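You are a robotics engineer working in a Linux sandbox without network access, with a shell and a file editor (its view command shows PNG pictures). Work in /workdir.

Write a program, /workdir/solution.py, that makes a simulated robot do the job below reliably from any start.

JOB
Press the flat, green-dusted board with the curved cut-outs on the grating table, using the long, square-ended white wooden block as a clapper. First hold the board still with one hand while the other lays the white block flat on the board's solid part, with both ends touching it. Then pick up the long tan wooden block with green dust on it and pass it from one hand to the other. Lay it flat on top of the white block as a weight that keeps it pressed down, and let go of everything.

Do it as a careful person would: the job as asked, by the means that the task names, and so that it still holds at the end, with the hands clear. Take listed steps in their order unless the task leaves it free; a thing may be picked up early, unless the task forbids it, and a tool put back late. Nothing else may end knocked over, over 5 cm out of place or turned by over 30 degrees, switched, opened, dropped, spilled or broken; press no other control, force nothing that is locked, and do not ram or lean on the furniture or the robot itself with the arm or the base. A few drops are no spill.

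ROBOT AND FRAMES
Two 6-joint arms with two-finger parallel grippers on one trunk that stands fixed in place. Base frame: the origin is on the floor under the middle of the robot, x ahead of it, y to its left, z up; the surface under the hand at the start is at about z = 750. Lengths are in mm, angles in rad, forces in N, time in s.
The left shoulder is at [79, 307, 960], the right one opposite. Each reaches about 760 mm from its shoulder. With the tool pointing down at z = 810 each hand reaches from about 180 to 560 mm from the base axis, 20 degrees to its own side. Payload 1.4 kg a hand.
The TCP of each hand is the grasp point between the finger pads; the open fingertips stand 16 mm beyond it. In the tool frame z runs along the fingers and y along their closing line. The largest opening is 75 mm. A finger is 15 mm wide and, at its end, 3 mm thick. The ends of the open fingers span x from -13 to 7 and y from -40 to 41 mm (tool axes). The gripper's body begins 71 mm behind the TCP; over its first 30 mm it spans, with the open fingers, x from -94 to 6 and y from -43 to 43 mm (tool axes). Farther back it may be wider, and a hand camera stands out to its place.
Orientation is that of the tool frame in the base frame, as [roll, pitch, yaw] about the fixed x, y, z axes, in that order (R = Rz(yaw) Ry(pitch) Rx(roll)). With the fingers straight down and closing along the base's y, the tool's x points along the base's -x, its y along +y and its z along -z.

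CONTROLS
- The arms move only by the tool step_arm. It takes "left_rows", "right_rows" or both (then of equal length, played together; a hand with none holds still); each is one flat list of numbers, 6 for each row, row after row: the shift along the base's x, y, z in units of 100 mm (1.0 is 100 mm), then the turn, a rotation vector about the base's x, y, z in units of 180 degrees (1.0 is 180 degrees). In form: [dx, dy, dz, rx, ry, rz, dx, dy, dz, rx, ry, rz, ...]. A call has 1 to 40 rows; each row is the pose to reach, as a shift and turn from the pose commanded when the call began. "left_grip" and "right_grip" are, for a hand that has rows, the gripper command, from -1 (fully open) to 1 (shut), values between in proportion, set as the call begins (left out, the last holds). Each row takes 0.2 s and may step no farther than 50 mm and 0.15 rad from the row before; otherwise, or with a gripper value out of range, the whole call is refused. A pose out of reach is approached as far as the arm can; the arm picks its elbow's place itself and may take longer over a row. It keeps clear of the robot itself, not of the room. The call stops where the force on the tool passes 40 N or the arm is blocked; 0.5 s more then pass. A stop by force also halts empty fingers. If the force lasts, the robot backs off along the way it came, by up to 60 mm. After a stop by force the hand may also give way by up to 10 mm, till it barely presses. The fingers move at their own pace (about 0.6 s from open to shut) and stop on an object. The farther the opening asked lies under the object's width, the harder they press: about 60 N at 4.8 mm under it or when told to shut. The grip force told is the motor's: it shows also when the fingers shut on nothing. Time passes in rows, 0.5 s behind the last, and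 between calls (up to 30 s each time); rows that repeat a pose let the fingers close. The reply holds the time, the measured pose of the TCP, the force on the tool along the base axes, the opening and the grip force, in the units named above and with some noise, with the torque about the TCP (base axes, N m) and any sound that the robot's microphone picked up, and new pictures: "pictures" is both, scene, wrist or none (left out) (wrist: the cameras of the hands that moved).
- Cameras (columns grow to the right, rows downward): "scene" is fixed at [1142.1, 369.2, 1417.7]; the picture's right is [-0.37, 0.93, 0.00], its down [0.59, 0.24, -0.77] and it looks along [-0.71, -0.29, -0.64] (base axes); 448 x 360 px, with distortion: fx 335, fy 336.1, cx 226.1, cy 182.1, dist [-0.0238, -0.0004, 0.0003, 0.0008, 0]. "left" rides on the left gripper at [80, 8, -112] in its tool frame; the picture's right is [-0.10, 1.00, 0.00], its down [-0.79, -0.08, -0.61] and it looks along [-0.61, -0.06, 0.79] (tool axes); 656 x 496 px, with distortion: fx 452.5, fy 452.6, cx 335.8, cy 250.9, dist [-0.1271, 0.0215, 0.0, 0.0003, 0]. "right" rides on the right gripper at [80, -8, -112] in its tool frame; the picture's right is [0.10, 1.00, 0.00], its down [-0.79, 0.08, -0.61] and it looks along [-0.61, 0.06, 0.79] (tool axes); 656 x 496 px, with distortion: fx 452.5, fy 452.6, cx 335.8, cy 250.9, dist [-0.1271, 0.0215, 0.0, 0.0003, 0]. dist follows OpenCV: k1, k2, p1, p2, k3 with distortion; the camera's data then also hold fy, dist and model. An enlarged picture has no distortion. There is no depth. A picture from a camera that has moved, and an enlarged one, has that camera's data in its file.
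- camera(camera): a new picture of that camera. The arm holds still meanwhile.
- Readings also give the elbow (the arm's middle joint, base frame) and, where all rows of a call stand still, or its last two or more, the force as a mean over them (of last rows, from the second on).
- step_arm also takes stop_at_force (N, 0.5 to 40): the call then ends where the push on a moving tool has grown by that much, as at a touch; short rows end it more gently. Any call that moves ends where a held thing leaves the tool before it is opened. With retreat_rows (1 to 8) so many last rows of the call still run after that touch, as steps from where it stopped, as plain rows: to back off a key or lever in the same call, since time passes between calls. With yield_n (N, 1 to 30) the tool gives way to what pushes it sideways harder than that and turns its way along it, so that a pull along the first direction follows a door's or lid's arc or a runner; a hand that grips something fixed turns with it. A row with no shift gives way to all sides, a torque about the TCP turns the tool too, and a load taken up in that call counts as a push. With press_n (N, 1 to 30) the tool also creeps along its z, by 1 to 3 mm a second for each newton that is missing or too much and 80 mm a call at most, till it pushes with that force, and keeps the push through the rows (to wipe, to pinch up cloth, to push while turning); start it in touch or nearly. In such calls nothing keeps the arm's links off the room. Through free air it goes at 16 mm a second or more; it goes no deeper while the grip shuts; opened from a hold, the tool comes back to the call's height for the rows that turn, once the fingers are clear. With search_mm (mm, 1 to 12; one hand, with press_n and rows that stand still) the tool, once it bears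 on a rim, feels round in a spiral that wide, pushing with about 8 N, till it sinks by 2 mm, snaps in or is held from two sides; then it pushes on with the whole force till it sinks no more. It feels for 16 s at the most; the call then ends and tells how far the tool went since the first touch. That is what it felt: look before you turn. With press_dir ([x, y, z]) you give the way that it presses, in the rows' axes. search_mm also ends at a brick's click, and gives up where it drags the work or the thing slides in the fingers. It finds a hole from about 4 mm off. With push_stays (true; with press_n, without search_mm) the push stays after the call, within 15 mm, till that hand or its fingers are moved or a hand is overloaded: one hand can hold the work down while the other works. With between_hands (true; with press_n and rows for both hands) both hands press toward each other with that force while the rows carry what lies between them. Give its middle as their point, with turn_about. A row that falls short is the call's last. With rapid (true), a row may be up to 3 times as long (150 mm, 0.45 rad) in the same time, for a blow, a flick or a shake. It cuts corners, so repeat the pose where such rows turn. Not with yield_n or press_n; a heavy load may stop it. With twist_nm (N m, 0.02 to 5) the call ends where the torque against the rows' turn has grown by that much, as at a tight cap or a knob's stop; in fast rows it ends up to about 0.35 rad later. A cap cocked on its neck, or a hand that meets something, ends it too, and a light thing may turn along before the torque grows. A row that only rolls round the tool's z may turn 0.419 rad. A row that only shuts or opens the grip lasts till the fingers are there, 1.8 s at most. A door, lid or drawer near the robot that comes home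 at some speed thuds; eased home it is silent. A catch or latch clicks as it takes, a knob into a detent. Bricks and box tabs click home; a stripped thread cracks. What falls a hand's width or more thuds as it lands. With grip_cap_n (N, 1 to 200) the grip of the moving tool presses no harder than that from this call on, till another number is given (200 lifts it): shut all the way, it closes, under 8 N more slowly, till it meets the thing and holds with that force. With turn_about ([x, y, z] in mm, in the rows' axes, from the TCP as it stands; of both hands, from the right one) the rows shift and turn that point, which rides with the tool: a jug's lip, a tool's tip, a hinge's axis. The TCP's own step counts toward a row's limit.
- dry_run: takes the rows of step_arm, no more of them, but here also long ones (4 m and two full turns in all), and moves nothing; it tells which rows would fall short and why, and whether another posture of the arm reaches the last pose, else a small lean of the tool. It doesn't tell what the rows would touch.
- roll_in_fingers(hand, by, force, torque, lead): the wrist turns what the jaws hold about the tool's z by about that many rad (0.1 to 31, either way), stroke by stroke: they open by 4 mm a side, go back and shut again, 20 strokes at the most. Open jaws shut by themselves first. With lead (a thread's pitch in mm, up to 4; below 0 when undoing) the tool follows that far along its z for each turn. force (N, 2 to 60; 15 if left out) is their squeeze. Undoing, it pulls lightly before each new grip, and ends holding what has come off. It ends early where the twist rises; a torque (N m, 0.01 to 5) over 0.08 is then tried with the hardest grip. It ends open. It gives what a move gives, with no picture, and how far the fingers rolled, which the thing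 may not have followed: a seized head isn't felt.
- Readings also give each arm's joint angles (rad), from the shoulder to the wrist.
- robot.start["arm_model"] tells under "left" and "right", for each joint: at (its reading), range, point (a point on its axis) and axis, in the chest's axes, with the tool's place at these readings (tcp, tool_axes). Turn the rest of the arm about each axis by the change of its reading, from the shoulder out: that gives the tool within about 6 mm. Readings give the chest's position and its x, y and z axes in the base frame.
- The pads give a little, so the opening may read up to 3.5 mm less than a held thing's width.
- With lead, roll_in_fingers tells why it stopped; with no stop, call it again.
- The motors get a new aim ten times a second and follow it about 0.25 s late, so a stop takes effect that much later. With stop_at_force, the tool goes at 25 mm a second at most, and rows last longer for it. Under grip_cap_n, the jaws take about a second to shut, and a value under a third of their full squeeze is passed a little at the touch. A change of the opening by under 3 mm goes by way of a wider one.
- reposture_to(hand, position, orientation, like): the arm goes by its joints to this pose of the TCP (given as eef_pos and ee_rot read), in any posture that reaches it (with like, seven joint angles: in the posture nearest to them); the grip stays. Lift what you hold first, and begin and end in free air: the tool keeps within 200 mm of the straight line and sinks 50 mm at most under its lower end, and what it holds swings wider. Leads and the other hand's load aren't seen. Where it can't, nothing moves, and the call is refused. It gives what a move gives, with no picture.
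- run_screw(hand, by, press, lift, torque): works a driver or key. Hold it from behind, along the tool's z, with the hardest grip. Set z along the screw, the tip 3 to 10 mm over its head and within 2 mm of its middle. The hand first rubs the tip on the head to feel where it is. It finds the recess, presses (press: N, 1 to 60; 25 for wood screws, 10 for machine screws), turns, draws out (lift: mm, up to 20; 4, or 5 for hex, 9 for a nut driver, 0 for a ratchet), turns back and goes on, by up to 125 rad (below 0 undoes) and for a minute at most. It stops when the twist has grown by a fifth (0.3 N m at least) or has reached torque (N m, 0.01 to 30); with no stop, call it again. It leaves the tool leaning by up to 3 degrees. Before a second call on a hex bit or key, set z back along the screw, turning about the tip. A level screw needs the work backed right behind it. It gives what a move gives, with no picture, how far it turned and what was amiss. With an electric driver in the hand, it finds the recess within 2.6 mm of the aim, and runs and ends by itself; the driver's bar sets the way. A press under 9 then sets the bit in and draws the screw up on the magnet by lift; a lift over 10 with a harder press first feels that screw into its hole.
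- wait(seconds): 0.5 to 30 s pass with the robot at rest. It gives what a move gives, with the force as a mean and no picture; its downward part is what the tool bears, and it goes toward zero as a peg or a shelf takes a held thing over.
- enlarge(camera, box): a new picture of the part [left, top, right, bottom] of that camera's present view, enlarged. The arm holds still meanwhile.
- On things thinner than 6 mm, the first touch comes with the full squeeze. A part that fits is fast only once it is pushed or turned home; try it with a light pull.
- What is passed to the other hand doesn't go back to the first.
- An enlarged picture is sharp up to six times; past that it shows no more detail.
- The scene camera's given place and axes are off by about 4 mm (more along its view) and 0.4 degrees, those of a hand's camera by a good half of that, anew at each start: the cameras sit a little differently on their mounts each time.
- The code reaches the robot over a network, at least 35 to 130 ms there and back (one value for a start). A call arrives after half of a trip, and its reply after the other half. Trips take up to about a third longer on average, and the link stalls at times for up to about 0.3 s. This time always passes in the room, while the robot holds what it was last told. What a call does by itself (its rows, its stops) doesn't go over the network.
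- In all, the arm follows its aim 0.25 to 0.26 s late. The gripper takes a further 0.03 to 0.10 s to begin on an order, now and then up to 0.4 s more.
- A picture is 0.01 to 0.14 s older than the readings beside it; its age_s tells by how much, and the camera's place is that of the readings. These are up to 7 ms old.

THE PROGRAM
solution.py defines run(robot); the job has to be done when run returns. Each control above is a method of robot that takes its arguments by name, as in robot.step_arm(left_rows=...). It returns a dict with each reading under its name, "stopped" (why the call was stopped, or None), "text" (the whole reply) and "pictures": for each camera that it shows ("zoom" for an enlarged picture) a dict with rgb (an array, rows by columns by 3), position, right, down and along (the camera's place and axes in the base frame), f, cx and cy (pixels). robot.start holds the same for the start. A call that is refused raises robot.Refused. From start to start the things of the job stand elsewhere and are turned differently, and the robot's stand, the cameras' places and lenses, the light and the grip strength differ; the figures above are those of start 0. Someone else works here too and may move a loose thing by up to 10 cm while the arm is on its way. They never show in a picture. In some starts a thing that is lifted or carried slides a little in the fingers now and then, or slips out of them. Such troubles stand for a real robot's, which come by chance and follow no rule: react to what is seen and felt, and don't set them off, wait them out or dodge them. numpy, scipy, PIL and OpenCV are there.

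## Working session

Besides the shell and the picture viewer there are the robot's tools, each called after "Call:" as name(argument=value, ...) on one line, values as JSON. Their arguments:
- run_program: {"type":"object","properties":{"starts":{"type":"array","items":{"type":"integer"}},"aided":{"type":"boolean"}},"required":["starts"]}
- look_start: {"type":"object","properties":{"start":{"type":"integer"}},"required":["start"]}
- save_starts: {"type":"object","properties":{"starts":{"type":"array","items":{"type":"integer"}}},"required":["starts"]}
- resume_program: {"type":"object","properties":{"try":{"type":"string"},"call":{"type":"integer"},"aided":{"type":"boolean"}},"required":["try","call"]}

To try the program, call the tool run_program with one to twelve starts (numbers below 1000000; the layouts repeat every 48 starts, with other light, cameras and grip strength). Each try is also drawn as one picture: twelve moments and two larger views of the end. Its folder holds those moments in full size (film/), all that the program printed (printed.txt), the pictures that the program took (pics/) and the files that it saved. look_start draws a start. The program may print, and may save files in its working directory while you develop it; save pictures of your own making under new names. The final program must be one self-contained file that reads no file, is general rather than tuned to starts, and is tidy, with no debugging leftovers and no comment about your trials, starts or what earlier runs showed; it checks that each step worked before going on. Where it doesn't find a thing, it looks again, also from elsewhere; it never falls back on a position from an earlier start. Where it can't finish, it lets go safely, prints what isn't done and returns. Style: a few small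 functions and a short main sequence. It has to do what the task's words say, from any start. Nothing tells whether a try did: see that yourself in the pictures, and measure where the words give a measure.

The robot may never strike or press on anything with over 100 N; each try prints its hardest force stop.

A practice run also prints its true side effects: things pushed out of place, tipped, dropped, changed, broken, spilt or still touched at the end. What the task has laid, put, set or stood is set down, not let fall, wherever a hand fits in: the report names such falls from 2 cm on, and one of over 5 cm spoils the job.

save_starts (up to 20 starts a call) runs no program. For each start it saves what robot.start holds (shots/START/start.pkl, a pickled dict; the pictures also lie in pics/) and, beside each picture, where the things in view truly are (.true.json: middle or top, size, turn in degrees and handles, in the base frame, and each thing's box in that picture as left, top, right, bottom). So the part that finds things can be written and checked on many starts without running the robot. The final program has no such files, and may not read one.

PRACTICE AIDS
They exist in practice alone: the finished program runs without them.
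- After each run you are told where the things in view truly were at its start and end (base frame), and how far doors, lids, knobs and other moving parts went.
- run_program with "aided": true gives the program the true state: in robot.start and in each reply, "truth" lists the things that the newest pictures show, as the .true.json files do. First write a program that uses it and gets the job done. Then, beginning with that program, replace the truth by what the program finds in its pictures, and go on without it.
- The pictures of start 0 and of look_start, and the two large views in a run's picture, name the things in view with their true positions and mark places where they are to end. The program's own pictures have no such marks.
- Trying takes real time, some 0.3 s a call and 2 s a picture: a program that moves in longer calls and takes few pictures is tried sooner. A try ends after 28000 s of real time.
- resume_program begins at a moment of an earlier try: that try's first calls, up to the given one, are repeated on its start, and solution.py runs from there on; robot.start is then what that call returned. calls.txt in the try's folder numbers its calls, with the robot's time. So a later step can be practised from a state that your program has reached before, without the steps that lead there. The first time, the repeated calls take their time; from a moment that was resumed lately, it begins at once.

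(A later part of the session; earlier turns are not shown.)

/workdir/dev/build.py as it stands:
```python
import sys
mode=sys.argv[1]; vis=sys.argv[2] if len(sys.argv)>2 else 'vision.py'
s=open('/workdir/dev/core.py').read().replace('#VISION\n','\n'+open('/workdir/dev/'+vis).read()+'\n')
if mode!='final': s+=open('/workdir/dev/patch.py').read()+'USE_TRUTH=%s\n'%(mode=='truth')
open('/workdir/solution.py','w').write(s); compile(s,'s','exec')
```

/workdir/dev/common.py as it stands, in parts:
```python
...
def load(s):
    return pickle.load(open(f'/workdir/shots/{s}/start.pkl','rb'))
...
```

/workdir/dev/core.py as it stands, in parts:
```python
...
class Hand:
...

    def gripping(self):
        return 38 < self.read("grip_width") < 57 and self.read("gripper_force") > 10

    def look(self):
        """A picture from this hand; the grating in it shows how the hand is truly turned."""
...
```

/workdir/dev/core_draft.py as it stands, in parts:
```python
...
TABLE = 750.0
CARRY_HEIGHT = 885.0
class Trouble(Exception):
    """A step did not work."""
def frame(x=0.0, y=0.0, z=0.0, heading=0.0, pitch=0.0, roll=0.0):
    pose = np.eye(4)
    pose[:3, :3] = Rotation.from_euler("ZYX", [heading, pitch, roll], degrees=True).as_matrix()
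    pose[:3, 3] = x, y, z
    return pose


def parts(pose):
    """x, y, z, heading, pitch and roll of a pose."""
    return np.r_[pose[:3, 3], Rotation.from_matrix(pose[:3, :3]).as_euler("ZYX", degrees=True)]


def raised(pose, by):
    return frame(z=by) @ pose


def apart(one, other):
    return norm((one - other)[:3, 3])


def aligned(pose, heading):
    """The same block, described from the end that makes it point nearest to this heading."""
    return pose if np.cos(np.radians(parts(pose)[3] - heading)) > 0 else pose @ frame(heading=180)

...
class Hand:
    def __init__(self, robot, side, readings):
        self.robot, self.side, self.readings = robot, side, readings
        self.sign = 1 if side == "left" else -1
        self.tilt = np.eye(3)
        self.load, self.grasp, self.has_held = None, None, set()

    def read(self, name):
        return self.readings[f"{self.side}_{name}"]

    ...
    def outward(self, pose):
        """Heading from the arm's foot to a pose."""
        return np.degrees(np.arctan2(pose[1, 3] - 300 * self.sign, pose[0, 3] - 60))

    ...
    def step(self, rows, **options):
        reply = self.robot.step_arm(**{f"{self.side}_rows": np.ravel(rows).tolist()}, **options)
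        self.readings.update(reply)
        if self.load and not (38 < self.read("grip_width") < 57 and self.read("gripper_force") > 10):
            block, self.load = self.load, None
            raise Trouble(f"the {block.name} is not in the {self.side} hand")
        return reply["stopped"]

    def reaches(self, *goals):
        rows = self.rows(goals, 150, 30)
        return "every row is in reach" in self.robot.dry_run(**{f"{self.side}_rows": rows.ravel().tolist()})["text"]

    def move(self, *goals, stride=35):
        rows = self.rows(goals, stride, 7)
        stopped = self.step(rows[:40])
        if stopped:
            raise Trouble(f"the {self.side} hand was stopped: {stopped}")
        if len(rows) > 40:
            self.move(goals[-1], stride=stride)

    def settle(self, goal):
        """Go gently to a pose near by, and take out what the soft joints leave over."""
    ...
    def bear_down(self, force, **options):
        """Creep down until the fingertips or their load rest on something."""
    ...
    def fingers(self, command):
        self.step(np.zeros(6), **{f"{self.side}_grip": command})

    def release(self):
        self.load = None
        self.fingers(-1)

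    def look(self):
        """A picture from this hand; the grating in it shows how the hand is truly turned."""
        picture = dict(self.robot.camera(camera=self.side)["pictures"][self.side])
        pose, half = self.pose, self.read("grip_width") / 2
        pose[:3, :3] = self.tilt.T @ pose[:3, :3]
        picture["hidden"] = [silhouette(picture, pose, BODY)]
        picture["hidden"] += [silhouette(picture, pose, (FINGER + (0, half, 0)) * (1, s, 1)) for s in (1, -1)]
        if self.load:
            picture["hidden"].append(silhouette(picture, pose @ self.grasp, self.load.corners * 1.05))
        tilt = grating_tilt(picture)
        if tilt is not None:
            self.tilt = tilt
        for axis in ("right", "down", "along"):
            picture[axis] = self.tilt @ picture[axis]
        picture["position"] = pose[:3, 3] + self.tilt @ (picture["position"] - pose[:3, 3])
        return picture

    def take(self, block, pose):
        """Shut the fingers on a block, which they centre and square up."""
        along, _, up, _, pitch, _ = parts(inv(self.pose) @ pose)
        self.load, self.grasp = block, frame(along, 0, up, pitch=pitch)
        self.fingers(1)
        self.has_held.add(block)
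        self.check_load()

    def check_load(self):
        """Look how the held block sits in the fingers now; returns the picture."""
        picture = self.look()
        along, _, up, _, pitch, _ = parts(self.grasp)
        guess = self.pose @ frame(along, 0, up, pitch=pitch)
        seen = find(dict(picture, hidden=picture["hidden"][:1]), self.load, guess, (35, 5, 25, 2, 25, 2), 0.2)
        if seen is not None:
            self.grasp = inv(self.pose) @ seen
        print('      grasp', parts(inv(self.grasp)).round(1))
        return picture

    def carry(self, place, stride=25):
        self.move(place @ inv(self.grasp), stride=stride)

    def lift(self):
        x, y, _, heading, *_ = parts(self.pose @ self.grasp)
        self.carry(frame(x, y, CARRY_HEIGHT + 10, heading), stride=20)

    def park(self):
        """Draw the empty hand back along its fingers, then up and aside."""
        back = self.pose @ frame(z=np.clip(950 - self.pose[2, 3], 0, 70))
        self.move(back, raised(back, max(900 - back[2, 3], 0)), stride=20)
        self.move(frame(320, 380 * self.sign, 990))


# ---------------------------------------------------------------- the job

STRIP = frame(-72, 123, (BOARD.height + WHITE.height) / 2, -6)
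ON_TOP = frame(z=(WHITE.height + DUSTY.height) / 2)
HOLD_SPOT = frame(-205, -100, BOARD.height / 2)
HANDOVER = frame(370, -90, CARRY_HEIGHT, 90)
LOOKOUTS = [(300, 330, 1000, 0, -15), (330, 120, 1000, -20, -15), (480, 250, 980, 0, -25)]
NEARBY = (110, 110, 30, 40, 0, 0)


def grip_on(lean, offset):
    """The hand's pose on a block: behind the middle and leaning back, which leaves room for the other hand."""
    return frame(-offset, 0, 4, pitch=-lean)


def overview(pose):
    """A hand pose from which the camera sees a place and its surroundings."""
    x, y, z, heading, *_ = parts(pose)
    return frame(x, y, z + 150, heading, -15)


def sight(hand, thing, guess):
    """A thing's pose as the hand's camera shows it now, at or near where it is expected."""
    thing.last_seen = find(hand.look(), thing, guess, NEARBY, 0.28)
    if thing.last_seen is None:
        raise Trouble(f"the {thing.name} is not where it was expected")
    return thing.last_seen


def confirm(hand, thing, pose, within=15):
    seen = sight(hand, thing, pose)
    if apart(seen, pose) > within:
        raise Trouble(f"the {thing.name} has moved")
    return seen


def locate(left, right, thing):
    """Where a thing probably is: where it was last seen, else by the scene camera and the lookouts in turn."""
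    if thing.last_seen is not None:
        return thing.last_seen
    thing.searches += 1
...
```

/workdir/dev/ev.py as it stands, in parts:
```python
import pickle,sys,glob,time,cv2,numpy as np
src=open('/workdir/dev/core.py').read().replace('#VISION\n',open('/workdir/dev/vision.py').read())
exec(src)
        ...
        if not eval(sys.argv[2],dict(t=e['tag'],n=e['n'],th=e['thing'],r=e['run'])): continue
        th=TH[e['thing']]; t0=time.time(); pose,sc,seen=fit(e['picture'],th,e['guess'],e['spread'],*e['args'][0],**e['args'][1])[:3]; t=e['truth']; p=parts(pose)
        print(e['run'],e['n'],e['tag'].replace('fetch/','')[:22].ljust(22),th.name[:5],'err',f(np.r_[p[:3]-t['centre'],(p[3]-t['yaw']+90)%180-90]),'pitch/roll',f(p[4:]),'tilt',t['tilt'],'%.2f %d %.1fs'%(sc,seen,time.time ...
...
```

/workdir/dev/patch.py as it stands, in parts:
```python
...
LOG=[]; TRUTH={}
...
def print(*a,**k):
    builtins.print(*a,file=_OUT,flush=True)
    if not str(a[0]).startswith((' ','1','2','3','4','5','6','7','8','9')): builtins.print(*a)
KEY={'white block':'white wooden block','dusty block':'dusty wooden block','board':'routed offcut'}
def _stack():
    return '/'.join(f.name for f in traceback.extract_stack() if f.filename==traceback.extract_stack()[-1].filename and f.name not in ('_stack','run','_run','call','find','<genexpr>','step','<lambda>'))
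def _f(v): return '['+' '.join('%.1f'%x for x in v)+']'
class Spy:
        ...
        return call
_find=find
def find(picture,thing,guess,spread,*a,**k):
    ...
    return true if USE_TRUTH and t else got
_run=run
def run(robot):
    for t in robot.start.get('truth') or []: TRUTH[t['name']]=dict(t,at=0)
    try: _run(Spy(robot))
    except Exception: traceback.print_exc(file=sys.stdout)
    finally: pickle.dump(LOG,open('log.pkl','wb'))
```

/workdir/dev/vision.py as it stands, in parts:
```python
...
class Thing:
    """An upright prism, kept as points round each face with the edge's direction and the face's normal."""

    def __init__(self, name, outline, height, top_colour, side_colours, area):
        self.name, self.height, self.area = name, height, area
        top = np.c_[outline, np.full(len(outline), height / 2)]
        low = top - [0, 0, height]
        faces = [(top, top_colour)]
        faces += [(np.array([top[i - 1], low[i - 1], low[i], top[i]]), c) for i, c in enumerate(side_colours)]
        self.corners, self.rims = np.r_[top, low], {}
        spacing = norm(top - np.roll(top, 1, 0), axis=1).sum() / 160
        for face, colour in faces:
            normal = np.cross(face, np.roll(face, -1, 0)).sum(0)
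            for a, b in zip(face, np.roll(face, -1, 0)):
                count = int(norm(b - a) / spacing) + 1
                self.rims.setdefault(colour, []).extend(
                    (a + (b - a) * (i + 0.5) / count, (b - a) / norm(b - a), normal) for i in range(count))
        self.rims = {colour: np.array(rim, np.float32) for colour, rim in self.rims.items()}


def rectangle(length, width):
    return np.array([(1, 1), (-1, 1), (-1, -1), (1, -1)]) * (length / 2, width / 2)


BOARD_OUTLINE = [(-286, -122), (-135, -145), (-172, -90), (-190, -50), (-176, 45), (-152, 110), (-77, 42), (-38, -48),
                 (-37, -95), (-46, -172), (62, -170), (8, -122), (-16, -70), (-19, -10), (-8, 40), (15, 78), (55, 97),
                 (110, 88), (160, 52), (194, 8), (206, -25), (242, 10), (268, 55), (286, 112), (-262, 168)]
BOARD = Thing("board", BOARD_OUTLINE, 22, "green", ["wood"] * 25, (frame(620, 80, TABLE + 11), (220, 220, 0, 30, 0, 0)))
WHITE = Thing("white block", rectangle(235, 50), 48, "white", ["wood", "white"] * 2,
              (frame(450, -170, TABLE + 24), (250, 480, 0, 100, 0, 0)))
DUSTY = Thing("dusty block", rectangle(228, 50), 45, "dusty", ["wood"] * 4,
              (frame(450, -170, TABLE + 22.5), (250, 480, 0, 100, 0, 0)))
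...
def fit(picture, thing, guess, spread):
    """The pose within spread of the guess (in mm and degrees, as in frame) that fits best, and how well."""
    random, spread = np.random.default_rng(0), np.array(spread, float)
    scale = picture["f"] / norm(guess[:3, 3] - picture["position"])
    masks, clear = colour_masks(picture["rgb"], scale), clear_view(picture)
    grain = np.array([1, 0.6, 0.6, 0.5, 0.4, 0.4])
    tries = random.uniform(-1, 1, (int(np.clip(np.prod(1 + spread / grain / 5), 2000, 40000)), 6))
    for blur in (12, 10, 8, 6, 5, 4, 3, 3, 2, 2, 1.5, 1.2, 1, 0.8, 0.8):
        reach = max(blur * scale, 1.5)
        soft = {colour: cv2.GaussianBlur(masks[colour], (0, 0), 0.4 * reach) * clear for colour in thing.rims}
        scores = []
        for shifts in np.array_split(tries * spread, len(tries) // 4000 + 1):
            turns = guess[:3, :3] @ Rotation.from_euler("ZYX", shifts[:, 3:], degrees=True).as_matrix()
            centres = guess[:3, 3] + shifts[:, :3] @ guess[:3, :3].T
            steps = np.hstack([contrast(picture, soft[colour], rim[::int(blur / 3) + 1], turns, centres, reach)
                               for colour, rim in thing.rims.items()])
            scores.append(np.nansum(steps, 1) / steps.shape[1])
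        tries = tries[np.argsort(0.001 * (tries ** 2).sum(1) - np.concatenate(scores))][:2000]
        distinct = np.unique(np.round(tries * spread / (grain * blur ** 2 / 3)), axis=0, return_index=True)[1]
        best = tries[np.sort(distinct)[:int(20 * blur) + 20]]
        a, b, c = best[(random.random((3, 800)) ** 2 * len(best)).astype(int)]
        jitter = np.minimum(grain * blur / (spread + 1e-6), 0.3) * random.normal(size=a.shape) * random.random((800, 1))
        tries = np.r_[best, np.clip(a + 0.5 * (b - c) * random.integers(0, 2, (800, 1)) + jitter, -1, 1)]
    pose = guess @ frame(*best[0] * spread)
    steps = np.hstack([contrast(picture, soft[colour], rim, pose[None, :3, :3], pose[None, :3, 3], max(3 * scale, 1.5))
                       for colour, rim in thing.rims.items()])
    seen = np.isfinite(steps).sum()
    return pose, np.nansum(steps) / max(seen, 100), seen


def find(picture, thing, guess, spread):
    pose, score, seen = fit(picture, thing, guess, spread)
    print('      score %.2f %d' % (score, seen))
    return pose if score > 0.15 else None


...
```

```bash
cd /workdir/dev && python3 - <<'E'
s=open('core_draft.py').read()
s=s.replace('''def apart(one, other):
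    return norm((one - other)[:3, 3])
''','''def apart(one, other):
    """How far apart two poses of a thing are, seen from above, 100 mm to either side of its middle."""
    return max(norm((one - other)[:2] @ (x, 0, 0, 1)) for x in (-100, 100))
''')
s=s.replace('''        self.readings.update(reply)
        if self.load and not (38 < self.read("grip_width") < 57 and self.read("gripper_force") > 10):
            block, self.load = self.load, None
            raise Trouble(f"the {block.name} is not in the {self.side} hand")
        return reply["stopped"]
''','''        self.readings.update(reply)
        if self.load and not self.gripping():
            raise Trouble(f"the {self.load.name} is not in the {self.side} hand")
        return reply["stopped"]
''')
s=s.replace('''    def look(self):''','''    def gripping(self):
        return 38 < self.read("grip_width") < 57 and self.read("gripper_force") > 10

    def look(self):''')
s=s.replace('''        self.load, self.grasp = block, frame(along, 0, up, pitch=pitch)
        self.fingers(1)
''','''        self.load, self.grasp, block.last_seen = block, frame(along, 0, up, pitch=pitch), None
        self.fingers(1)
''')
s=s.replace('''        """Look how the held block sits in the fingers now; returns the picture."""
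        picture = self.look()
''','''        """Look how the held block sits in the fingers now."""
        picture = self.look()
''').replace('''.round(1))
        return picture
''','''.round(1))
''')
s=s.replace('''        """Draw the empty hand back along its fingers, then up and aside."""
''','''        """Let go, draw back along the fingers, then go up and aside."""
        self.load = None
        if 3 < self.read("grip_width") < 72:
            self.release()
''')
s=s[:s.index('# ---------------------------------------------------------------- the job')]+'''# ---------------------------------------------------------------- the job

STRIP = frame(-70, 123, (BOARD.height + WHITE.height) / 2, -6)
ON_TOP = frame(z=(WHITE.height + DUSTY.height) / 2)
HOLD_SPOT = frame(-205, -100)
HANDOVER = frame(370, -90, CARRY_HEIGHT, 90)
GRIPS = [("left", 30, 45), ("left", 22, 45), ("right", 28, 55), ("right", 21, 55), ("right", 8, 55), ("right", 0, 62),
         ("left", 40, 45), ("left", 10, 45)]


def grip_on(lean, offset):
    """The hand's pose on a block: behind the middle and leaning back, which leaves room for the other hand."""
    return frame(-offset, 0, 4, pitch=-lean)


def overhang(lean):
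    """How far the gripper's body stands out ahead of the TCP."""
    return 94 * np.cos(np.radians(lean)) - 71 * np.sin(np.radians(lean))


def overview(pose):
    """A hand pose from which the camera sees a place and its surroundings."""
    x, y, z, heading, *_ = parts(pose)
    return frame(x, y, z + 150, heading, -15)


def lookouts(hands):
    for hand in hands:
        for y, heading in ((380, 0), (140, -10)):
            hand.move(frame(290, y * hand.sign, 1000, heading * hand.sign))
            yield hand.look()
        hand.park()


def locate(left, right, thing):
    """Where a thing was last seen; if it is lost, the scene camera and the hands' cameras search in turn."""
    if thing.last_seen is None:
        if thing.misses % 2:
            pictures = lookouts(hand for hand in (left, right) if not hand.load)
        else:
            pictures = [left.robot.camera(camera="scene")["pictures"]["scene"]]
        score, pose = max((fit(picture, thing, *thing.area) for picture in pictures), key=lambda found: found[0])
        thing.note(pose if score > 0.15 else None)
    return thing.last_seen


def confirm(hand, thing, expected, within=15):
    """A thing's pose as the hand's camera shows it now, which has to be near the expected one."""
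    thing.note(find(hand.look(), thing, expected, thing.leeway, 0.28))
    if apart(thing.last_seen, expected) > within:
        raise Trouble(f"the {thing.name} is not where it was expected")
    return thing.last_seen


def plan_grip(hands, block, pose):
    """A hand that reaches the block, the block's pose from the end to hold it by, and the grip on it."""
    for side, lean, offset in GRIPS:
        for hand in (hand for hand in hands if hand.side == side):
            near_end, grip = aligned(pose, hand.outward(pose)), grip_on(lean, offset)
            for end in (near_end, near_end @ frame(heading=180)):
                if hand.reaches(raised(end @ grip, 120), raised(end @ grip, -10)):
                    print(block.name, hand.side, parts(end @ grip).round())
                    return hand, end, grip
    block.note(None, "is out of reach")


def pick(hand, pose, grip, block):
    """Come down on the block, looking again at each stage in case it is moved, and lift it."""
    hand.release()
    hand.move(overview(pose @ grip))
    pose = confirm(hand, block, pose, within=40)
    hand.move(raised(pose @ grip, 65))
    for height in (48, 0):
        pose = confirm(hand, block, pose)
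        hand.settle(raised(pose @ grip, height))
    hand.take(block, confirm(hand, block, pose))
    hand.lift()


def pass_over(right, left):
    """The right hand holds its block out across the robot, and the left takes it from the other end."""
    block = right.load
    left.release()
    for _ in range(2):
        right.carry(HANDOVER)
        right.check_load()
    along, _, _, _, pitch, _ = parts(inv(right.grasp))
    lean = np.clip(61 + pitch, 33, 43)
    grip = grip_on(lean, np.clip(overhang(-pitch) + overhang(lean) + 15 + along, 45, 90))
    pose = aligned(right.pose @ right.grasp, -90)
    for back, up in ((60, 45), (35, 20)):
        left.move(pose @ frame(-back, 0, up) @ grip)
        pose = find(left.look(), block, pose, (35, 25, 20, 8, 12, 3), 0.28)
        if pose is None or not right.gripping():
            raise Trouble(f"the left hand does not see the {block.name} in the right hand")
    left.settle(pose @ grip)
    left.take(block, pose)
    right.park()


def fetch(left, right, block, hands):
    """Get a block into the left hand, the one that reaches the board's solid side."""
    if not (left.load or right.load):
        pick(*plan_grip([left] if block in left.has_held else hands, block, locate(left, right, block)), block)
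    if right.load:
        pass_over(right, left)
    left.check_load()


def hold_board(hand, board):
    """Press the shut fingertips on the board's near corner, and keep them there."""
    def touch():
        spot = board @ HOLD_SPOT
        return frame(*spot[:2, 3], TABLE + BOARD.height, hand.outward(spot), -25) @ frame(z=16)

    hand.fingers(1)
    hand.move(overview(touch()))
    board = confirm(hand, BOARD, board, within=30)
    hand.move(raised(touch(), 45))
    confirm(hand, BOARD, board, within=25)
    hand.settle(raised(touch(), 18))
    hand.bear_down(10, push_stays=True)
    if not -8 < hand.pose[2, 3] - touch()[2, 3] < 22:
        raise Trouble("the fingertips did not come to rest on the board")
    confirm(hand, BOARD, board, within=25)


def set_down(hand, place):
    """Lower the held block until it rests, let go, and rise to where the camera sees it."""
    for height in (45, 14):
        hand.carry(raised(place, height), stride=20)
        hand.check_load()
    hand.settle(place @ frame(-6, 0, 10) @ inv(hand.grasp))
    hand.bear_down(4)
    hand.load.last_seen = place
    hand.release()
    hand.move(raised(hand.pose, 80), stride=15)
    hand.move(overview(place @ frame(-90, 0, -20)))


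def check_laid(hand, block, place):
    along, across, up, turn, *_ = parts(inv(place) @ confirm(hand, block, place, within=60))
    print(block.name, 'off', np.round([along, across, up, turn], 1))
    if abs(along) > 22 or abs(across) > 11 or abs(up) > 20 or abs(turn) > 6:
        raise Trouble(f"the {block.name} does not lie in its place")


def lay_clapper(left, right):
    """lay the white block on the board while the board is held"""
    board = locate(left, right, BOARD)
    if not left.load:
        left.move(overview(board @ STRIP @ frame(-90, 0, -20)))
        board = confirm(left, BOARD, board, within=40)
        left.park()
    fetch(left, right, WHITE, (left, right))
    left.carry(board @ STRIP @ frame(-30, 60, 100))
    hold_board(right, board)
    set_down(left, board @ STRIP)
    check_laid(left, WHITE, confirm(left, BOARD, board, within=40) @ STRIP)


def lay_weight(left, right):
    """pass the dusty block between the hands and lay it on the white block"""
    fetch(left, right, DUSTY, (right,))
    white = aligned(locate(left, right, WHITE), 0)
    left.carry(white @ ON_TOP @ frame(-50, -120, 70, pitch=10))
    confirm(left, WHITE, white)
    set_down(left, white @ ON_TOP)
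    check_laid(left, DUSTY, white @ ON_TOP)


def make_room(left, right):
    """Park the empty hands, and lift what a hand still holds."""
    for hand in sorted((right, left), key=Hand.gripping):
        if hand.load and hand.gripping():
            hand.lift()
        else:
            hand.park()


def let_go(left, right):
    """set down what is still held and draw both hands clear"""
    for hand in (hand for hand in (left, right) if hand.load):
        hand.bear_down(4)
        hand.park()


def persist(step, left, right):
    """Run a step from a clear start, again and again until its checks pass; tells whether they did."""
    for _ in range(10):
        try:
            make_room(left, right)
            step(left, right)
            return True
        except (Trouble, left.robot.Refused) as trouble:
            print(f"Trouble: {trouble}.")
    return False


def run(robot):
    readings = dict(robot.start)
    left, right = Hand(robot, "left", readings), Hand(robot, "right", readings)
    to_do = [lay_clapper, lay_weight]
    while to_do and persist(to_do[0], left, right):
        to_do.pop(0)
    if not persist(let_go, left, right):
        to_do.append(let_go)
    for step in to_do:
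        print(f"Not done: {step.__doc__}.")
'''
open('core.py','w').write(s)

v=open('vision.py').read()
v=v.replace('''    def __init__(self, name, outline, height, top_colour, side_colours, area):
        self.name, self.height, self.area = name, height, area
''','''    def __init__(self, name, outline, height, top_colour, side_colours, area, leeway):
        self.name, self.height, self.area, self.leeway = name, height, area, leeway
        self.last_seen, self.misses = None, 0
''')
v=v.replace('''for colour, rim in self.rims.items()}

''','''for colour, rim in self.rims.items()}

    def note(self, pose, fault="is not to be seen"):
        """Keep where the thing is seen; None means that it has to be searched for."""
        self.last_seen = pose
        if pose is None:
            self.misses += 1
            raise Trouble(f"the {self.name} {fault}")

''',1)
v=v.replace('''BOARD = Thing("board", BOARD_OUTLINE, 22, "green", ["wood"] * 25, (frame(620, 80, TABLE + 11), (220, 220, 0, 30, 0, 0)))''','''BOARD = Thing("board", BOARD_OUTLINE, 22, "green", ["wood"] * 25,
              (frame(620, 80, TABLE + 11), (220, 220, 0, 30, 0, 0)), (110, 110, 10, 20, 0, 0))''')
v=v.replace('(250, 480, 0, 100, 0, 0)))','(250, 480, 0, 100, 0, 0)), (110, 110, 30, 40, 0, 0))')
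v=v.replace('''    """The pose within spread of the guess (in mm and degrees, as in frame) that fits best, and how well."""''','''    """The best score, and its pose, within spread of the guess (in mm and degrees, as in frame)."""''')
v=v.replace('''    seen = np.isfinite(steps).sum()
    return pose, np.nansum(steps) / max(seen, 100), seen


def find(picture, thing, guess, spread):
    pose, score, seen = fit(picture, thing, guess, spread)
    print('      score %.2f %d' % (score, seen))
    return pose if score > 0.15 else None
''','''    return np.nansum(steps) / max(np.isfinite(steps).sum(), 100), pose


def find(picture, thing, guess, spread, least):
    score, pose = fit(picture, thing, guess, spread)
    return pose if score > least else None
''')
open('vision.py','w').write(v)

p=open('patch.py').read()
p=p[:p.index('_find=find')]+'''_fit=fit
def fit(picture,thing,guess,spread):
    t0=time.process_time(); score,got=_fit(picture,thing,guess,spread); t0=time.process_time()-t0
    t=TRUTH.get(KEY[thing.name]); g=parts(got)
    print('      fit',_stack().split('/')[-2:][0],thing.name,'%.2f'%score,_f(g),('err %s tilt %s'%(_f(np.r_[g[:3]-t['centre'],(g[3]-t['yaw']+90)%180-90]),t['tilt'])) if t else '')
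    LOG.append(dict(kind='find',tag=_stack(),thing=thing.name,guess=guess,spread=spread,got=got,score=score,truth=t,picture=picture))
    return score,got
'''+p[p.index('_run=run'):]
p=p.replace("'find','<genexpr>'","'find','fit','persist','lay_clapper','lay_weight','fetch','<genexpr>'")
p=p.replace("    try: _run(Spy(robot))","    try: _run(Spy(robot))")
open('patch.py','w').write(p)
e=open('ev.py').read()
e=e.replace("pose,sc,seen=fit(e['picture'],th,e['guess'],e['spread'],*e['args'][0],**e['args'][1])[:3]","seen=0; sc,pose=fit(e['picture'],th,e['guess'],e['spread'])")
open('ev.py','w').write(e)
E
cat > tr.sh <<'E'
#!/bin/bash
# tr.sh RUN from to : compact trace
awk '/^      (tilt|score|grasp|fit)/{printf " |%s",$0;next}{printf "\n%s",$0}' /workdir/runs/$1/trace.txt | sed -e 's/  */ /g' -e 's/\.0\([] ,]\)/\1/g' -e 's/check_load/chk/g' -e 's/ block//' | awk -v a=${2:-0} -v b=${3:-999} '{if($1+0>0)n=$1+0} n>=a&&n<=b' | cut -c1-${4:-260}
E
python3 build.py vision && wc -l ../solution.py
```

```text
612 ../solution.py
```

Call:
run_program(starts=[4,5,13,18], aided=true)

```text
start 4: the program ran to its end; ended at 222 s after 156 calls; force stops 0; side effects: none; picture: runs/014_start4/film.png
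truly, at the start (base frame, mm): routed offcut middle [584.0, 40.0, 761.0], turned 180.0 degrees; white wooden block middle [385.0, -240.0, 774.0], turned 179.0 degrees; dusty wooden block middle [448.0, -428.0, 772.0], turned 161.0 degrees; thin wooden sliver middle [476.0, -69.0, 764.0], turned 180.0 degrees; wood file middle [484.0, -664.0, 765.0], turned -81.0 degrees; white foam scrap middle [563.0, -594.0, 764.0], turned -168.0 degrees
truly, at the end (base frame, mm): routed offcut middle [584.0, 40.0, 761.0], turned 180.0 degrees; white wooden block middle [515.0, 166.0, 796.0], turned -7.0 degrees; dusty wooden block middle [512.0, 168.0, 842.0], turned -7.0 degrees; wood file middle [484.0, -664.0, 765.0], turned -81.0 degrees; white foam scrap middle [563.0, -594.0, 764.0], turned -168.0 degrees; thin wooden sliver middle [476.0, -69.0, 764.0], turned 180.0 degrees; medium hex key middle [403.0, -746.0, 754.0], turned -174.0 degrees
white block right [ 333. -240.  778.    0.  -28.    0.]
Trouble: the white block is not in the right hand.
white block right [ 306. -229.  778.   12.  -21.    0.]
white block off [-0.4 -3.8  0.1  0.4]
dusty block right [ 400. -408.  776.  -20.  -28.    0.]
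dusty block off [-10.1   0.3   5.2   0.3]

start 5: the program ran to its end; ended at 188 s after 122 calls; force stops 0; side effects: none; picture: runs/014_start5/film.png
truly, at the start (base frame, mm): routed offcut middle [613.0, 107.0, 761.0], turned 180.0 degrees; white wooden block middle [306.0, -133.0, 774.0], turned -170.0 degrees; dusty wooden block middle [350.0, -299.0, 772.0], turned 54.0 degrees; thin wooden sliver middle [498.0, 60.0, 764.0], turned 180.0 degrees
truly, at the end (base frame, mm): routed offcut middle [612.0, 107.0, 761.0], turned 180.0 degrees; white wooden block middle [552.0, 230.0, 796.0], turned -8.0 degrees; dusty wooden block middle [549.0, 231.0, 842.0], turned 173.0 degrees; wood file middle [513.0, -598.0, 765.0], turned -81.0 degrees; white foam scrap middle [592.0, -528.0, 764.0], turned -168.0 degrees; medium hex key middle [432.0, -680.0, 754.0], turned -174.0 degrees; steel rule middle [336.0, -722.0, 751.0], turned 94.0 degrees; thin wooden sliver middle [498.0, 60.0, 764.0], turned 180.0 degrees
white block right [ 247. -144.  778.   11.   -8.    0.]
white block off [ 3.1 -2.4  2.9 -0.4]
dusty block right [ 315. -343.  776.   55.  -28.    0.]
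dusty block off [12.4  1.1  4.8  1.2]

start 13: the program ran to its end; ended at 301 s after 289 calls; force stops 0; side effects: none; picture: runs/014_start13/film.png
truly, at the start (base frame, mm): routed offcut middle [705.0, 107.0, 761.0], turned 180.0 degrees; white wooden block middle [367.0, -23.0, 774.0], turned 89.0 degrees; dusty wooden block middle [571.0, -314.0, 772.0], turned 85.0 degrees; thin wooden sliver middle [598.0, 33.0, 767.0], turned 102.0 degrees
truly, at the end (base frame, mm): routed offcut middle [705.0, 107.0, 761.0], turned 180.0 degrees; white wooden block middle [634.0, 232.0, 796.0], turned 173.0 degrees; dusty wooden block middle [571.0, -314.0, 772.0], turned 85.0 degrees; wood file middle [605.0, -598.0, 765.0], turned -81.0 degrees; medium hex key middle [524.0, -680.0, 754.0], turned -174.0 degrees; steel rule middle [428.0, -722.0, 751.0], turned 94.0 degrees
white block left [376.  15. 778. -91. -30.   0.]
Trouble: the white block is not where it was expected.
white block left [370.  38. 780. -90. -30.   0.]
Trouble: the white block is not where it was expected.
white block left [370.  38. 779. -90. -30.   0.]
Trouble: the white block is not where it was expected.
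white block left [370.  39. 779. -90. -30.   0.]
white block off [-5.6 -3.1  4.3  0.2]
Trouble: the dusty block is out of reach.
Trouble: the dusty block is out of reach.
Trouble: the dusty block is out of reach.
Trouble: the dusty block is out of reach.
Trouble: the dusty block is out of reach.
Trouble: the dusty block is out of reach.
Trouble: the dusty block is out of reach.
Trouble: the dusty block is out of reach.
Trouble: the dusty block is out of reach.
Trouble: the dusty block is out of reach.
Not done: pass the dusty block between the hands and lay it on the white block.

start 18: the program ran to its end; ended at 199 s after 128 calls; force stops 0; side effects: none; picture: runs/014_start18/film.png
truly, at the start (base frame, mm): routed offcut middle [737.0, 57.0, 761.0], turned 180.0 degrees; white wooden block middle [367.0, -185.0, 774.0], turned -110.0 degrees; dusty wooden block middle [556.0, -345.0, 772.0], turned -50.0 degrees
truly, at the end (base frame, mm): routed offcut middle [736.0, 57.0, 761.0], turned 180.0 degrees; white wooden block middle [661.0, 186.0, 796.0], turned -7.0 degrees; dusty wooden block middle [659.0, 184.0, 842.0], turned 173.0 degrees; wood file middle [637.0, -648.0, 765.0], turned -81.0 degrees
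white block right [ 351. -236.  778.   70.  -28.    0.]
white block off [ 1.9 -3.2  9.4 -0. ]
dusty block right [ 520. -303.  776.  -50.  -28.    0.]
dusty block off [ -4.9  -0.9 -16.1   0.3]
```

```bash
cd /workdir/dev && ./tr.sh 014_start4 0 60 250; echo; echo ======; ./tr.sh 014_start13 0 52 250
```

```text
 1 1 make_room/park/move R p[304.2 -301.5 954.4] F[-0.4 -1 -0.4] w74.9 0 
 2 2.1 make_room/park/move R p[318.8 -378.5 989.6] F[-6 2.4 -3.8] w74.9 0 
 3 3.1 make_room/park/move L p[302 398 995.2] F[-0.1 0.9 -0.1] w75 0 
 4 3.8 make_room/park/move L p[316.8 380.7 990.4] F[-1 0 -0.2] w75 0 | fit locate board 0.47 [583.9 42.6 761 -0.1 0 0] err [-0.1 2.6 0 -0.1] tilt 0
 6 8.2 move L p[423.5 177 925.8] F[-6.8 2.4 -1.4] w75 0 | tilt [-3.7 -4.6 4.1] 491 | fit confirm board 0.63 [594.9 46.2 751.6 -0.9 0 0] err [10.9 6.2 -9.4 -0.9] tilt 0
 8 10.9 park/move L p[419 177.9 943.4] F[1.1 0.5 -0.8] w75 0 
 9 13.1 park/move L p[320.2 376.3 993.8] F[-5.1 -2.5 -3.1] w75 0 | fit locate white 0.46 [388.4 -239.8 774 0 0 0] err [3.4 0.2 0 1] tilt 0
 dry left hand would fall short: row 5, 6 (row 5: joint 4 at its end (1 is at the shoulder); short by 115 mm and 0.087 rad; no clear posture reaches the last pose 
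 dry left hand would fall short: row 5, 6, 7, 8 (row 5: joint 4 at its end (1 is at the shoulder); short by 54 mm and 0.262 rad; no clear posture reaches the last 
 dry left hand would fall short: row 4, 5, 6 (row 4: joint 4 at its end (1 is at the shoulder); short by 19 mm and 0.017 rad; no clear posture reaches the last pos
 dry left hand would fall short: row 5, 6, 7, 8 (row 5: joint 4 at its end (1 is at the shoulder); short by 63 mm and 0.314 rad; no clear posture reaches the last 
white right [ 333. -240. 778. 0. -28. 0.]
 16 15.5 pick/release/fingers R p[319.1 -379.1 989.7] F[-2 1.4 -0.2] w74.9 0 
 17 17.1 pick/move R p[334.3 -240.7 928.3] F[4.1 -0.4 0.6] w74.9 0 | tilt [-1.9 1.3 -1.6] 387 | fit pick white 0.97 [390.5 -234.6 774.2 -0.8 0 0] err [5.5 5.4 0.2 0.2] tilt 0
 19 19.6 pick/move R p[337.2 -234.1 844.5] F[0.3 -1.8 1.4] w74.9 0 | tilt [-1.4 1.8 -1.7] 605 | fit pick white 0.94 [392.4 -233.2 776.2 -0.6 0 0] err [7.4 6.8 2.2 0.4] tilt 0
 21 22.3 pick/settle R p[336.9 -232.5 829.1] F[0.7 -1.8 2.5] w74.9 0 | tilt [-1.4 1.7 -1.8] 793 | fit pick white 0.93 [390.8 -232.9 775.5 -0.7 0 0] err [5.8 7.1 1.5 0.3] tilt 0
 23 26.1 pick/settle R p[336.2 -231.8 779.4] F[0 -0.2 1.8] w74.9 0 | tilt [-1.5 1.8 -1.7] 512 | fit pick white 0.78 [387.2 -232.5 775.1 -0.6 0 0] err [2.2 7.5 1.1 0.4] tilt 0
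 25 28.7 pick/take/fingers R p[335.3 -232.6 779.2] F[-0.6 -1 2.7] w49.8 53 | tilt [-1.5 1.7 -1.7] 483 | fit take white 0.74 [387.9 -231.4 775.4 -1.1 -0.5 -0.1] err [2.9 7.6 1.4 -0.1] tilt 0 | grasp [-52.5 -2.3 4.2 0.4 -27.5 -0.4]
 27 31.5 pick/lift/carry/move R p[322.2 -236.5 884.2] F[0.2 -0.3 -5.5] w49.8 53 
 28 32.3 pass_over/release/fingers L p[320.8 376.5 994.2] F[-1.5 -1.4 -0.6] w75 0 
 29 34.4 pass_over/carry/move R p[359 -189.6 898.6] F[2.9 0.4 0.8] w0.1 40 ['stopped in row 8 (right hand): the held thing left the tool; the commanded pose is now the measured one']
Trouble: the white is not in the right hand.
 30 35.7 make_room/park/move R p[337.9 -205.8 938.9] F[-0.4 0.6 -1.7] w0.1 41 
 31 38.1 make_room/park/move R p[321.1 -379.1 994.7] F[-5 2.8 -2.3] w0.1 40 
 32 39 make_room/park/move L p[321 376.3 994.2] F[-0.6 -0.3 -0.2] w75 0 
 33 39.8 make_room/park/move L p[320.5 378.4 992.4] F[1.6 -0.8 1.1] w75 0 
 34 41.7 move L p[432.5 185.3 915] F[-4.7 2.6 -1.7] w75 0 | tilt [-3.1 -4.6 4.5] 252 | fit confirm board 0.61 [594.3 46.6 752.7 -1 0 0] err [10.3 6.6 -8.3 -1] tilt 0
 36 44.9 park/move L p[426.4 185.7 940.5] F[0 1.5 -2.4] w75 0 
 37 47.2 park/move L p[322.3 375.7 994.1] F[-4.3 -1.5 -3.5] w75 0 | fit locate white 0.46 [359.5 -217.2 774 12.5 0 0] err [2.5 0.8 0 0.5] tilt 0
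 dry left hand would fall short: row 5, 6 (row 5: joint 4 at its end (1 is at the shoulder); short by 99 mm and 0.087 rad; no clear posture reaches the last pose f
 dry left hand would fall short: row 5, 6, 7 (row 5: joint 4 at its end (1 is at the shoulder); short by 75 mm and 0.367 rad; no clear posture reaches the last pos
 dry left hand would fall short: row 5, 6 (row 5: joint 4 at its end (1 is at the shoulder); short by 119 mm and 0.07 rad; no clear posture reaches the last pose f
 dry left hand would fall short: row 5, 6, 7 (row 5: joint 4 at its end (1 is at the shoulder); short by 85 mm and 0.419 rad; no clear posture reaches the last pos
 dry right hand would fall short: row 3 (row 3: the arm would meet the robot's body; short by 37 mm and 0 rad; no clear posture reaches the last pose from here; 
 dry right hand would fall short: row 5, 6, 7 (row 5: joint 6 at its end (1 is at the shoulder); short by 38 mm and 0.524 rad; no clear posture reaches the last po
white right [ 306. -229. 778. 12. -21. 0.]
 46 49.9 pick/release/fingers R p[321.3 -379.5 995] F[-3.1 1.7 -2.1] w74.8 0 
 47 51.5 pick/move R p[306.9 -230.1 927.3] F[2.6 0.6 1.6] w74.8 0 | tilt [-2.1 1.2 -1.8] 341 | fit pick white 0.85 [364 -210.8 775 11.4 0 0] err [7 7.2 1 -0.6] tilt 0
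 49 53.9 pick/move R p[310.8 -221 847.9] F[2.2 0.2 2.6] w74.8 0 | tilt [-2. 1.9 -1.8] 787 | fit pick white 0.86 [363.3 -209 774.6 11.5 0 0] err [6.3 9 0.6 -0.5] tilt 0
 51 56.7 pick/settle R p[309.1 -219.9 825] F[-1.8 -2.6 2.8] w74.8 0 | tilt [-1.7 1.8 -2. ] 719 | fit pick white 0.85 [364.2 -208 773.5 11.5 0 0] err [7.2 10 -0.5 -0.5] tilt 0
 53 60.4 pick/settle R p[310.2 -218.5 777.9] F[0.1 -1.3 2.3] w74.8 0 | tilt [-1.8 1.8 -1.7] 570 | fit pick white 0.75 [358.9 -208.6 773.7 11.6 0 0] err [1.9 9.4 -0.3 -0.4] tilt 0
 55 63.1 pick/take/fingers R p[310.5 -219.5 777.9] F[-2.2 -1.5 2.3] w49.9 53 | tilt [-2. 1.6 -1.8] 541 | fit take white 0.68 [358.9 -207.7 774.3 11.1 -0.4 -0.8] err [1.9 8.3 0.3 0.1] tilt 0 | grasp [-49.8 -2.4 4. 0.3 -20.8 0.4]
 57 66 pick/lift/carry/move R p[297.9 -222.3 886.9] F[2.8 1.1 -4.6] w49.8 53 
 58 66.8 pass_over/release/fingers L p[322.9 376.1 995.4] F[0.4 -1 -1.1] w75 0 
 59 69.7 pass_over/carry/move R p[379.4 -144.6 892.5] F[-8.2 -2.2 -2.9] w49.8 53 | tilt [-3. 1.3 -2. ] 91 | fit pass_over white 0.76 [378.4 -94.1 883.8 89.5 4.4 1.2] err [0.4 10.9 -0.2 -0.5] tilt 5 | grasp [-51. -1.4 4.9 0.1 -25.5 -0.1]

======

 1 1 make_room/park/move R p[307.9 -130 959.6] F[0.3 0.3 -0.1] w75.1 0 
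 2 3.1 make_room/park/move R p[317.6 -381.1 989.6] F[-4.9 1.9 -2.4] w75.1 0 
 3 4.2 make_room/park/move L p[374.2 189.5 960.3] F[0.9 0.1 -1.2] w75 0 
 4 5.9 make_room/park/move L p[319.5 379.3 989.2] F[-1.9 -1.7 -2.1] w75 0 | fit locate board 0.40 [714.3 101.8 761 0.2 0 0] err [9.3 -5.2 0 0.2] tilt 0
 6 10.7 move L p[556.2 235 931.5] F[7.4 0.2 2.6] w75 0 | tilt [-0.5 -2.3 2.9] 172 | fit confirm board 0.66 [709.8 108.1 754.2 -0.7 0 0] err [4.8 1.1 -6.8 -0.7] tilt 0
 8 13 park/move L p[551.1 235.9 941.2] F[-1.4 0.1 -1.2] w75 0 
 9 15.3 park/move L p[319.9 378.1 993.4] F[-2.5 -0.6 -2.6] w75 0 | fit locate white 0.41 [375.5 -30.1 774 -90.9 0 0] err [8.5 -7.1 0 0.1] tilt 0
white left [376. 15. 778. -91. -30. 0.]
 12 17.4 pick/release/fingers L p[319.5 378.1 993.5] F[0.7 -0.7 -0.6] w75 0 
 13 20.9 pick/move L p[376 18.7 932.7] F[-8.1 7.1 -2.4] w75 0 | tilt [-0.4 -1.8 2.8] 595 | fit pick white 0.96 [366.7 -24.4 769.4 -90.9 0 0] err [-0.3 -1.4 -4.6 0.1] tilt 0
 15 23.5 pick/move L p[368.2 14.6 832.3] F[2.9 -3 0.5] w75 0 | tilt [ 0.1 -1.2 2.3] 1309 | fit pick white 0.60 [367.1 -26.4 769.2 -90.9 0 0] err [0.1 -3.4 -4.8 0.1] tilt 0
 17 25.9 pick/settle L p[364.7 19.5 818.6] F[3.5 -2.8 0.4] w75 0 
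 18 26.6 pick/settle L p[366.7 21 819.6] F[5 -2 -2.3] w75 0 
 19 27.4 pick/settle L p[368 19.1 821.5] F[-1.2 0 -2] w75 0 | tilt [-0.1 -1.1 2.5] 1293 | fit pick white 0.53 [369.6 -7.4 775.7 -89.8 0 0] err [2.6 15.6 1.7 1.2] tilt 0
Trouble: the white is not where it was expected.
 21 29.6 make_room/park/move R p[318.5 -381.5 990.1] F[-2.4 0.8 -1.7] w75.1 0 
 22 30.3 make_room/park/move R p[319.3 -379.4 990.2] F[-4.7 0.7 -2.7] w75.1 0 
 23 31.9 make_room/park/move L p[368.4 55.5 899.1] F[-0.9 0 -3.5] w75 0 
 24 35.2 make_room/park/move L p[323.2 377.4 997] F[-6.3 -1.6 -3.4] w75 0 
 25 37.5 move L p[552.2 247.6 922.6] F[-13.4 1.9 -4] w75 0 | tilt [-0.4 -2.2 2.8] 209 | fit confirm board 0.62 [712.3 106.7 752.2 -0.5 0 0] err [7.3 -0.3 -8.8 -0.5] tilt 0
 27 40.1 park/move L p[542.9 248.7 931.9] F[0.3 0.8 -2.4] w75 0 
 28 42.4 park/move L p[324.4 372.9 1000.5] F[6.6 -0.1 1.9] w75 0 
white left [370. 38. 780. -90. -30. 0.]
 30 43.2 pick/release/fingers L p[324.4 372.9 1000.4] F[3.7 1 1.1] w75 0 
 31 46.5 pick/move L p[365.1 41.9 932.2] F[-5.2 4.6 -2.3] w75 0 | tilt [-0.4 -1.9 2.7] 600 | fit pick white 0.88 [366.5 -23.6 770.2 -90.9 0 0] err [-0.5 -0.6 -3.8 0.1] tilt 0
 33 49.6 pick/move L p[369.1 16.7 846.1] F[0.6 -1.6 2.2] w75 0 | tilt [-0.1 -1.1 2.4] 1371 | fit pick white 0.82 [367.4 -25.3 769.1 -90.9 0 0] err [0.4 -2.3 -4.9 0.1] tilt 0
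 35 52.8 pick/settle L p[366 20.5 819.7] F[-0.2 -1 1.7] w75 0 | tilt [-0.1 -1.1 2.3] 1186 | fit pick white 0.55 [369.8 -6.5 774.9 -89.9 0 0] err [2.8 16.5 0.9 1.1] tilt 0
Trouble: the white is not where it was expected.
 37 55.1 make_room/park/move R p[320.1 -379.3 990.4] F[-2.6 0.4 -0.8] w75.1 0 
 38 55.8 make_room/park/move R p[320.1 -379.8 990] F[-2.7 0.7 -1] w75.1 0 
 39 57.4 make_room/park/move L p[366.8 57.6 887.3] F[-0.5 -0.1 -2.2] w75 0 
 40 60.7 make_room/park/move L p[319.6 377.5 995.6] F[-5 -2.2 -2.6] w75 0 
 41 63.1 move L p[554.4 245.3 926.6] F[-6 1.2 -1.1] w75 0 | tilt [-0.5 -2.1 2.7] 189 | fit confirm board 0.64 [711.8 106.5 752.6 -0.5 0 0] err [6.8 -0.5 -8.4 -0.5] tilt 0
 43 65.4 park/move L p[546.3 245.4 935.1] F[-1 0.9 -1.1] w75 0 
 44 67.5 park/move L p[323.1 378.3 993.8] F[6.3 -0.3 2] w75 0 
white left [370. 38. 779. -90. -30. 0.]
 46 68.3 pick/release/fingers L p[322.6 378.1 993.6] F[4.4 0 1.4] w75 0 
 47 71.5 pick/move L p[370.1 41.8 932.4] F[-4.3 4 -1.3] w75 0 | tilt [-0.4 -1.8 2.8] 574 | fit pick white 0.90 [366.6 -23.6 770.1 -90.8 0 0] err [-0.4 -0.6 -3.9 0.2] tilt 0
 49 74 pick/move L p[369.1 16.8 843.4] F[0.8 -2.5 2.6] w75 0 | tilt [-0.1 -1.2 2.3] 1476 | fit pick white 0.76 [367.4 -26.1 768.9 -90.9 0 0] err [0.4 -3.1 -5.1 0.1] tilt 0
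 51 76.7 pick/settle L p[367.5 18.4 819.7] F[-0.9 -0.2 1.6] w75 0 | tilt [-0.1 -1.1 2.3] 1226 | fit pick white 0.57 [370.4 -6.1 775.3 -89.9 0 0] err [3.4 16.9 1.3 1.1] tilt 0
Trouble: the white is not where it was expected.
```

```bash
cd /workdir/dev && grep -n "dry" /workdir/runs/014_start13/trace.txt | head -9 | cut -c1-220; grep -n "locate dusty" /workdir/runs/014_start13/trace.txt | cut -c1-200 | head -14
```

```text
140:      dry right hand would fall short: row 4, 5 (row 4: joint 4 at its end (1 is at the shoulder); short by 33.0 mm and 0.192 rad; another posture of the arm reaches the 
141:      dry right hand would fall short: row 4, 5 (row 4: joint 4 at its end (1 is at the shoulder); short by 38.0 mm and 0.209 rad; no clear posture reaches the last pose 
142:      dry right hand would fall short: row 3, 4 (row 3: joint 4 at its end (1 is at the shoulder); short by 33.0 mm and 0.175 rad; another posture of the arm reaches the 
143:      dry right hand would fall short: row 4, 5 (row 4: joint 4 at its end (1 is at the shoulder); short by 38.0 mm and 0.209 rad; another posture of the arm reaches the 
144:      dry right hand would fall short: row 3, 4 (row 3: joint 4 at its end (1 is at the shoulder); short by 36.0 mm and 0.192 rad; another posture of the arm reaches the 
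145:      dry right hand would fall short: row 4, 5 (row 4: joint 4 at its end (1 is at the shoulder); short by 41.0 mm and 0.227 rad; another posture of the arm reaches the 
146:      dry right hand would fall short: row 3, 4 (row 3: joint 4 at its end (1 is at the shoulder); short by 42.0 mm and 0.209 rad; another posture of the arm reaches the 
147:      dry right hand would fall short: row 4, 5 (row 4: joint 4 at its end (1 is at the shoulder); short by 50.0 mm and 0.262 rad; another posture of the arm reaches the 
169:      dry right hand would fall short: row 4, 5 (row 4: joint 4 at its end (1 is at the shoulder); short by 16.0 mm and 0.105 rad; another posture of the arm reaches the 
139:      fit locate dusty block 0.52 [582.6 -321.7 772.5 85.8 0.0 0.0] err [11.6 -7.7 0.5 0.8] tilt 0
155:      fit locate dusty block 0.37 [592.7 228.3 772.5 -6.6 0.0 0.0] err [21.7 542.3 0.5 88.4] tilt 0
158:      fit locate dusty block 0.81 [569.6 -393.1 772.5 86.7 0.0 0.0] err [-1.4 -79.1 0.5 1.7] tilt 0
163:      fit locate dusty block 0.65 [572.9 -319.3 772.5 -94.5 0.0 0.0] err [1.9 -5.3 0.5 0.5] tilt 0
166:      fit locate dusty block 0.59 [574.8 -316.3 772.5 85.2 0.0 0.0] err [3.8 -2.3 0.5 0.2] tilt 0
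182:      fit locate dusty block 0.52 [582.5 -321.8 772.5 85.6 0.0 0.0] err [11.5 -7.8 0.5 0.6] tilt 0
198:      fit locate dusty block 0.41 [623.9 230.1 772.5 -6.1 0.0 0.0] err [52.9 544.1 0.5 88.9] tilt 0
201:      fit locate dusty block 0.71 [567.8 -422.6 772.5 -92.5 0.0 0.0] err [-3.2 -108.6 0.5 2.5] tilt 0
206:      fit locate dusty block 0.66 [574.3 -319.0 772.5 -94.6 0.0 0.0] err [3.3 -5.0 0.5 0.4] tilt 0
209:      fit locate dusty block 0.59 [574.3 -316.6 772.5 85.3 0.0 0.0] err [3.3 -2.6 0.5 0.3] tilt 0
225:      fit locate dusty block 0.53 [582.6 -322.1 772.5 85.8 0.0 0.0] err [11.6 -8.1 0.5 0.8] tilt 0
241:      fit locate dusty block 0.39 [592.8 234.2 772.5 -6.3 0.0 0.0] err [21.8 548.2 0.5 88.7] tilt 0
244:      fit locate dusty block 0.76 [565.4 -402.2 772.5 -94.1 0.0 0.0] err [-5.6 -88.2 0.5 0.9] tilt 0
249:      fit locate dusty block 0.20 [572.1 -51.2 772.5 -10.3 0.0 0.0] err [1.1 262.8 0.5 84.7] tilt 0
```

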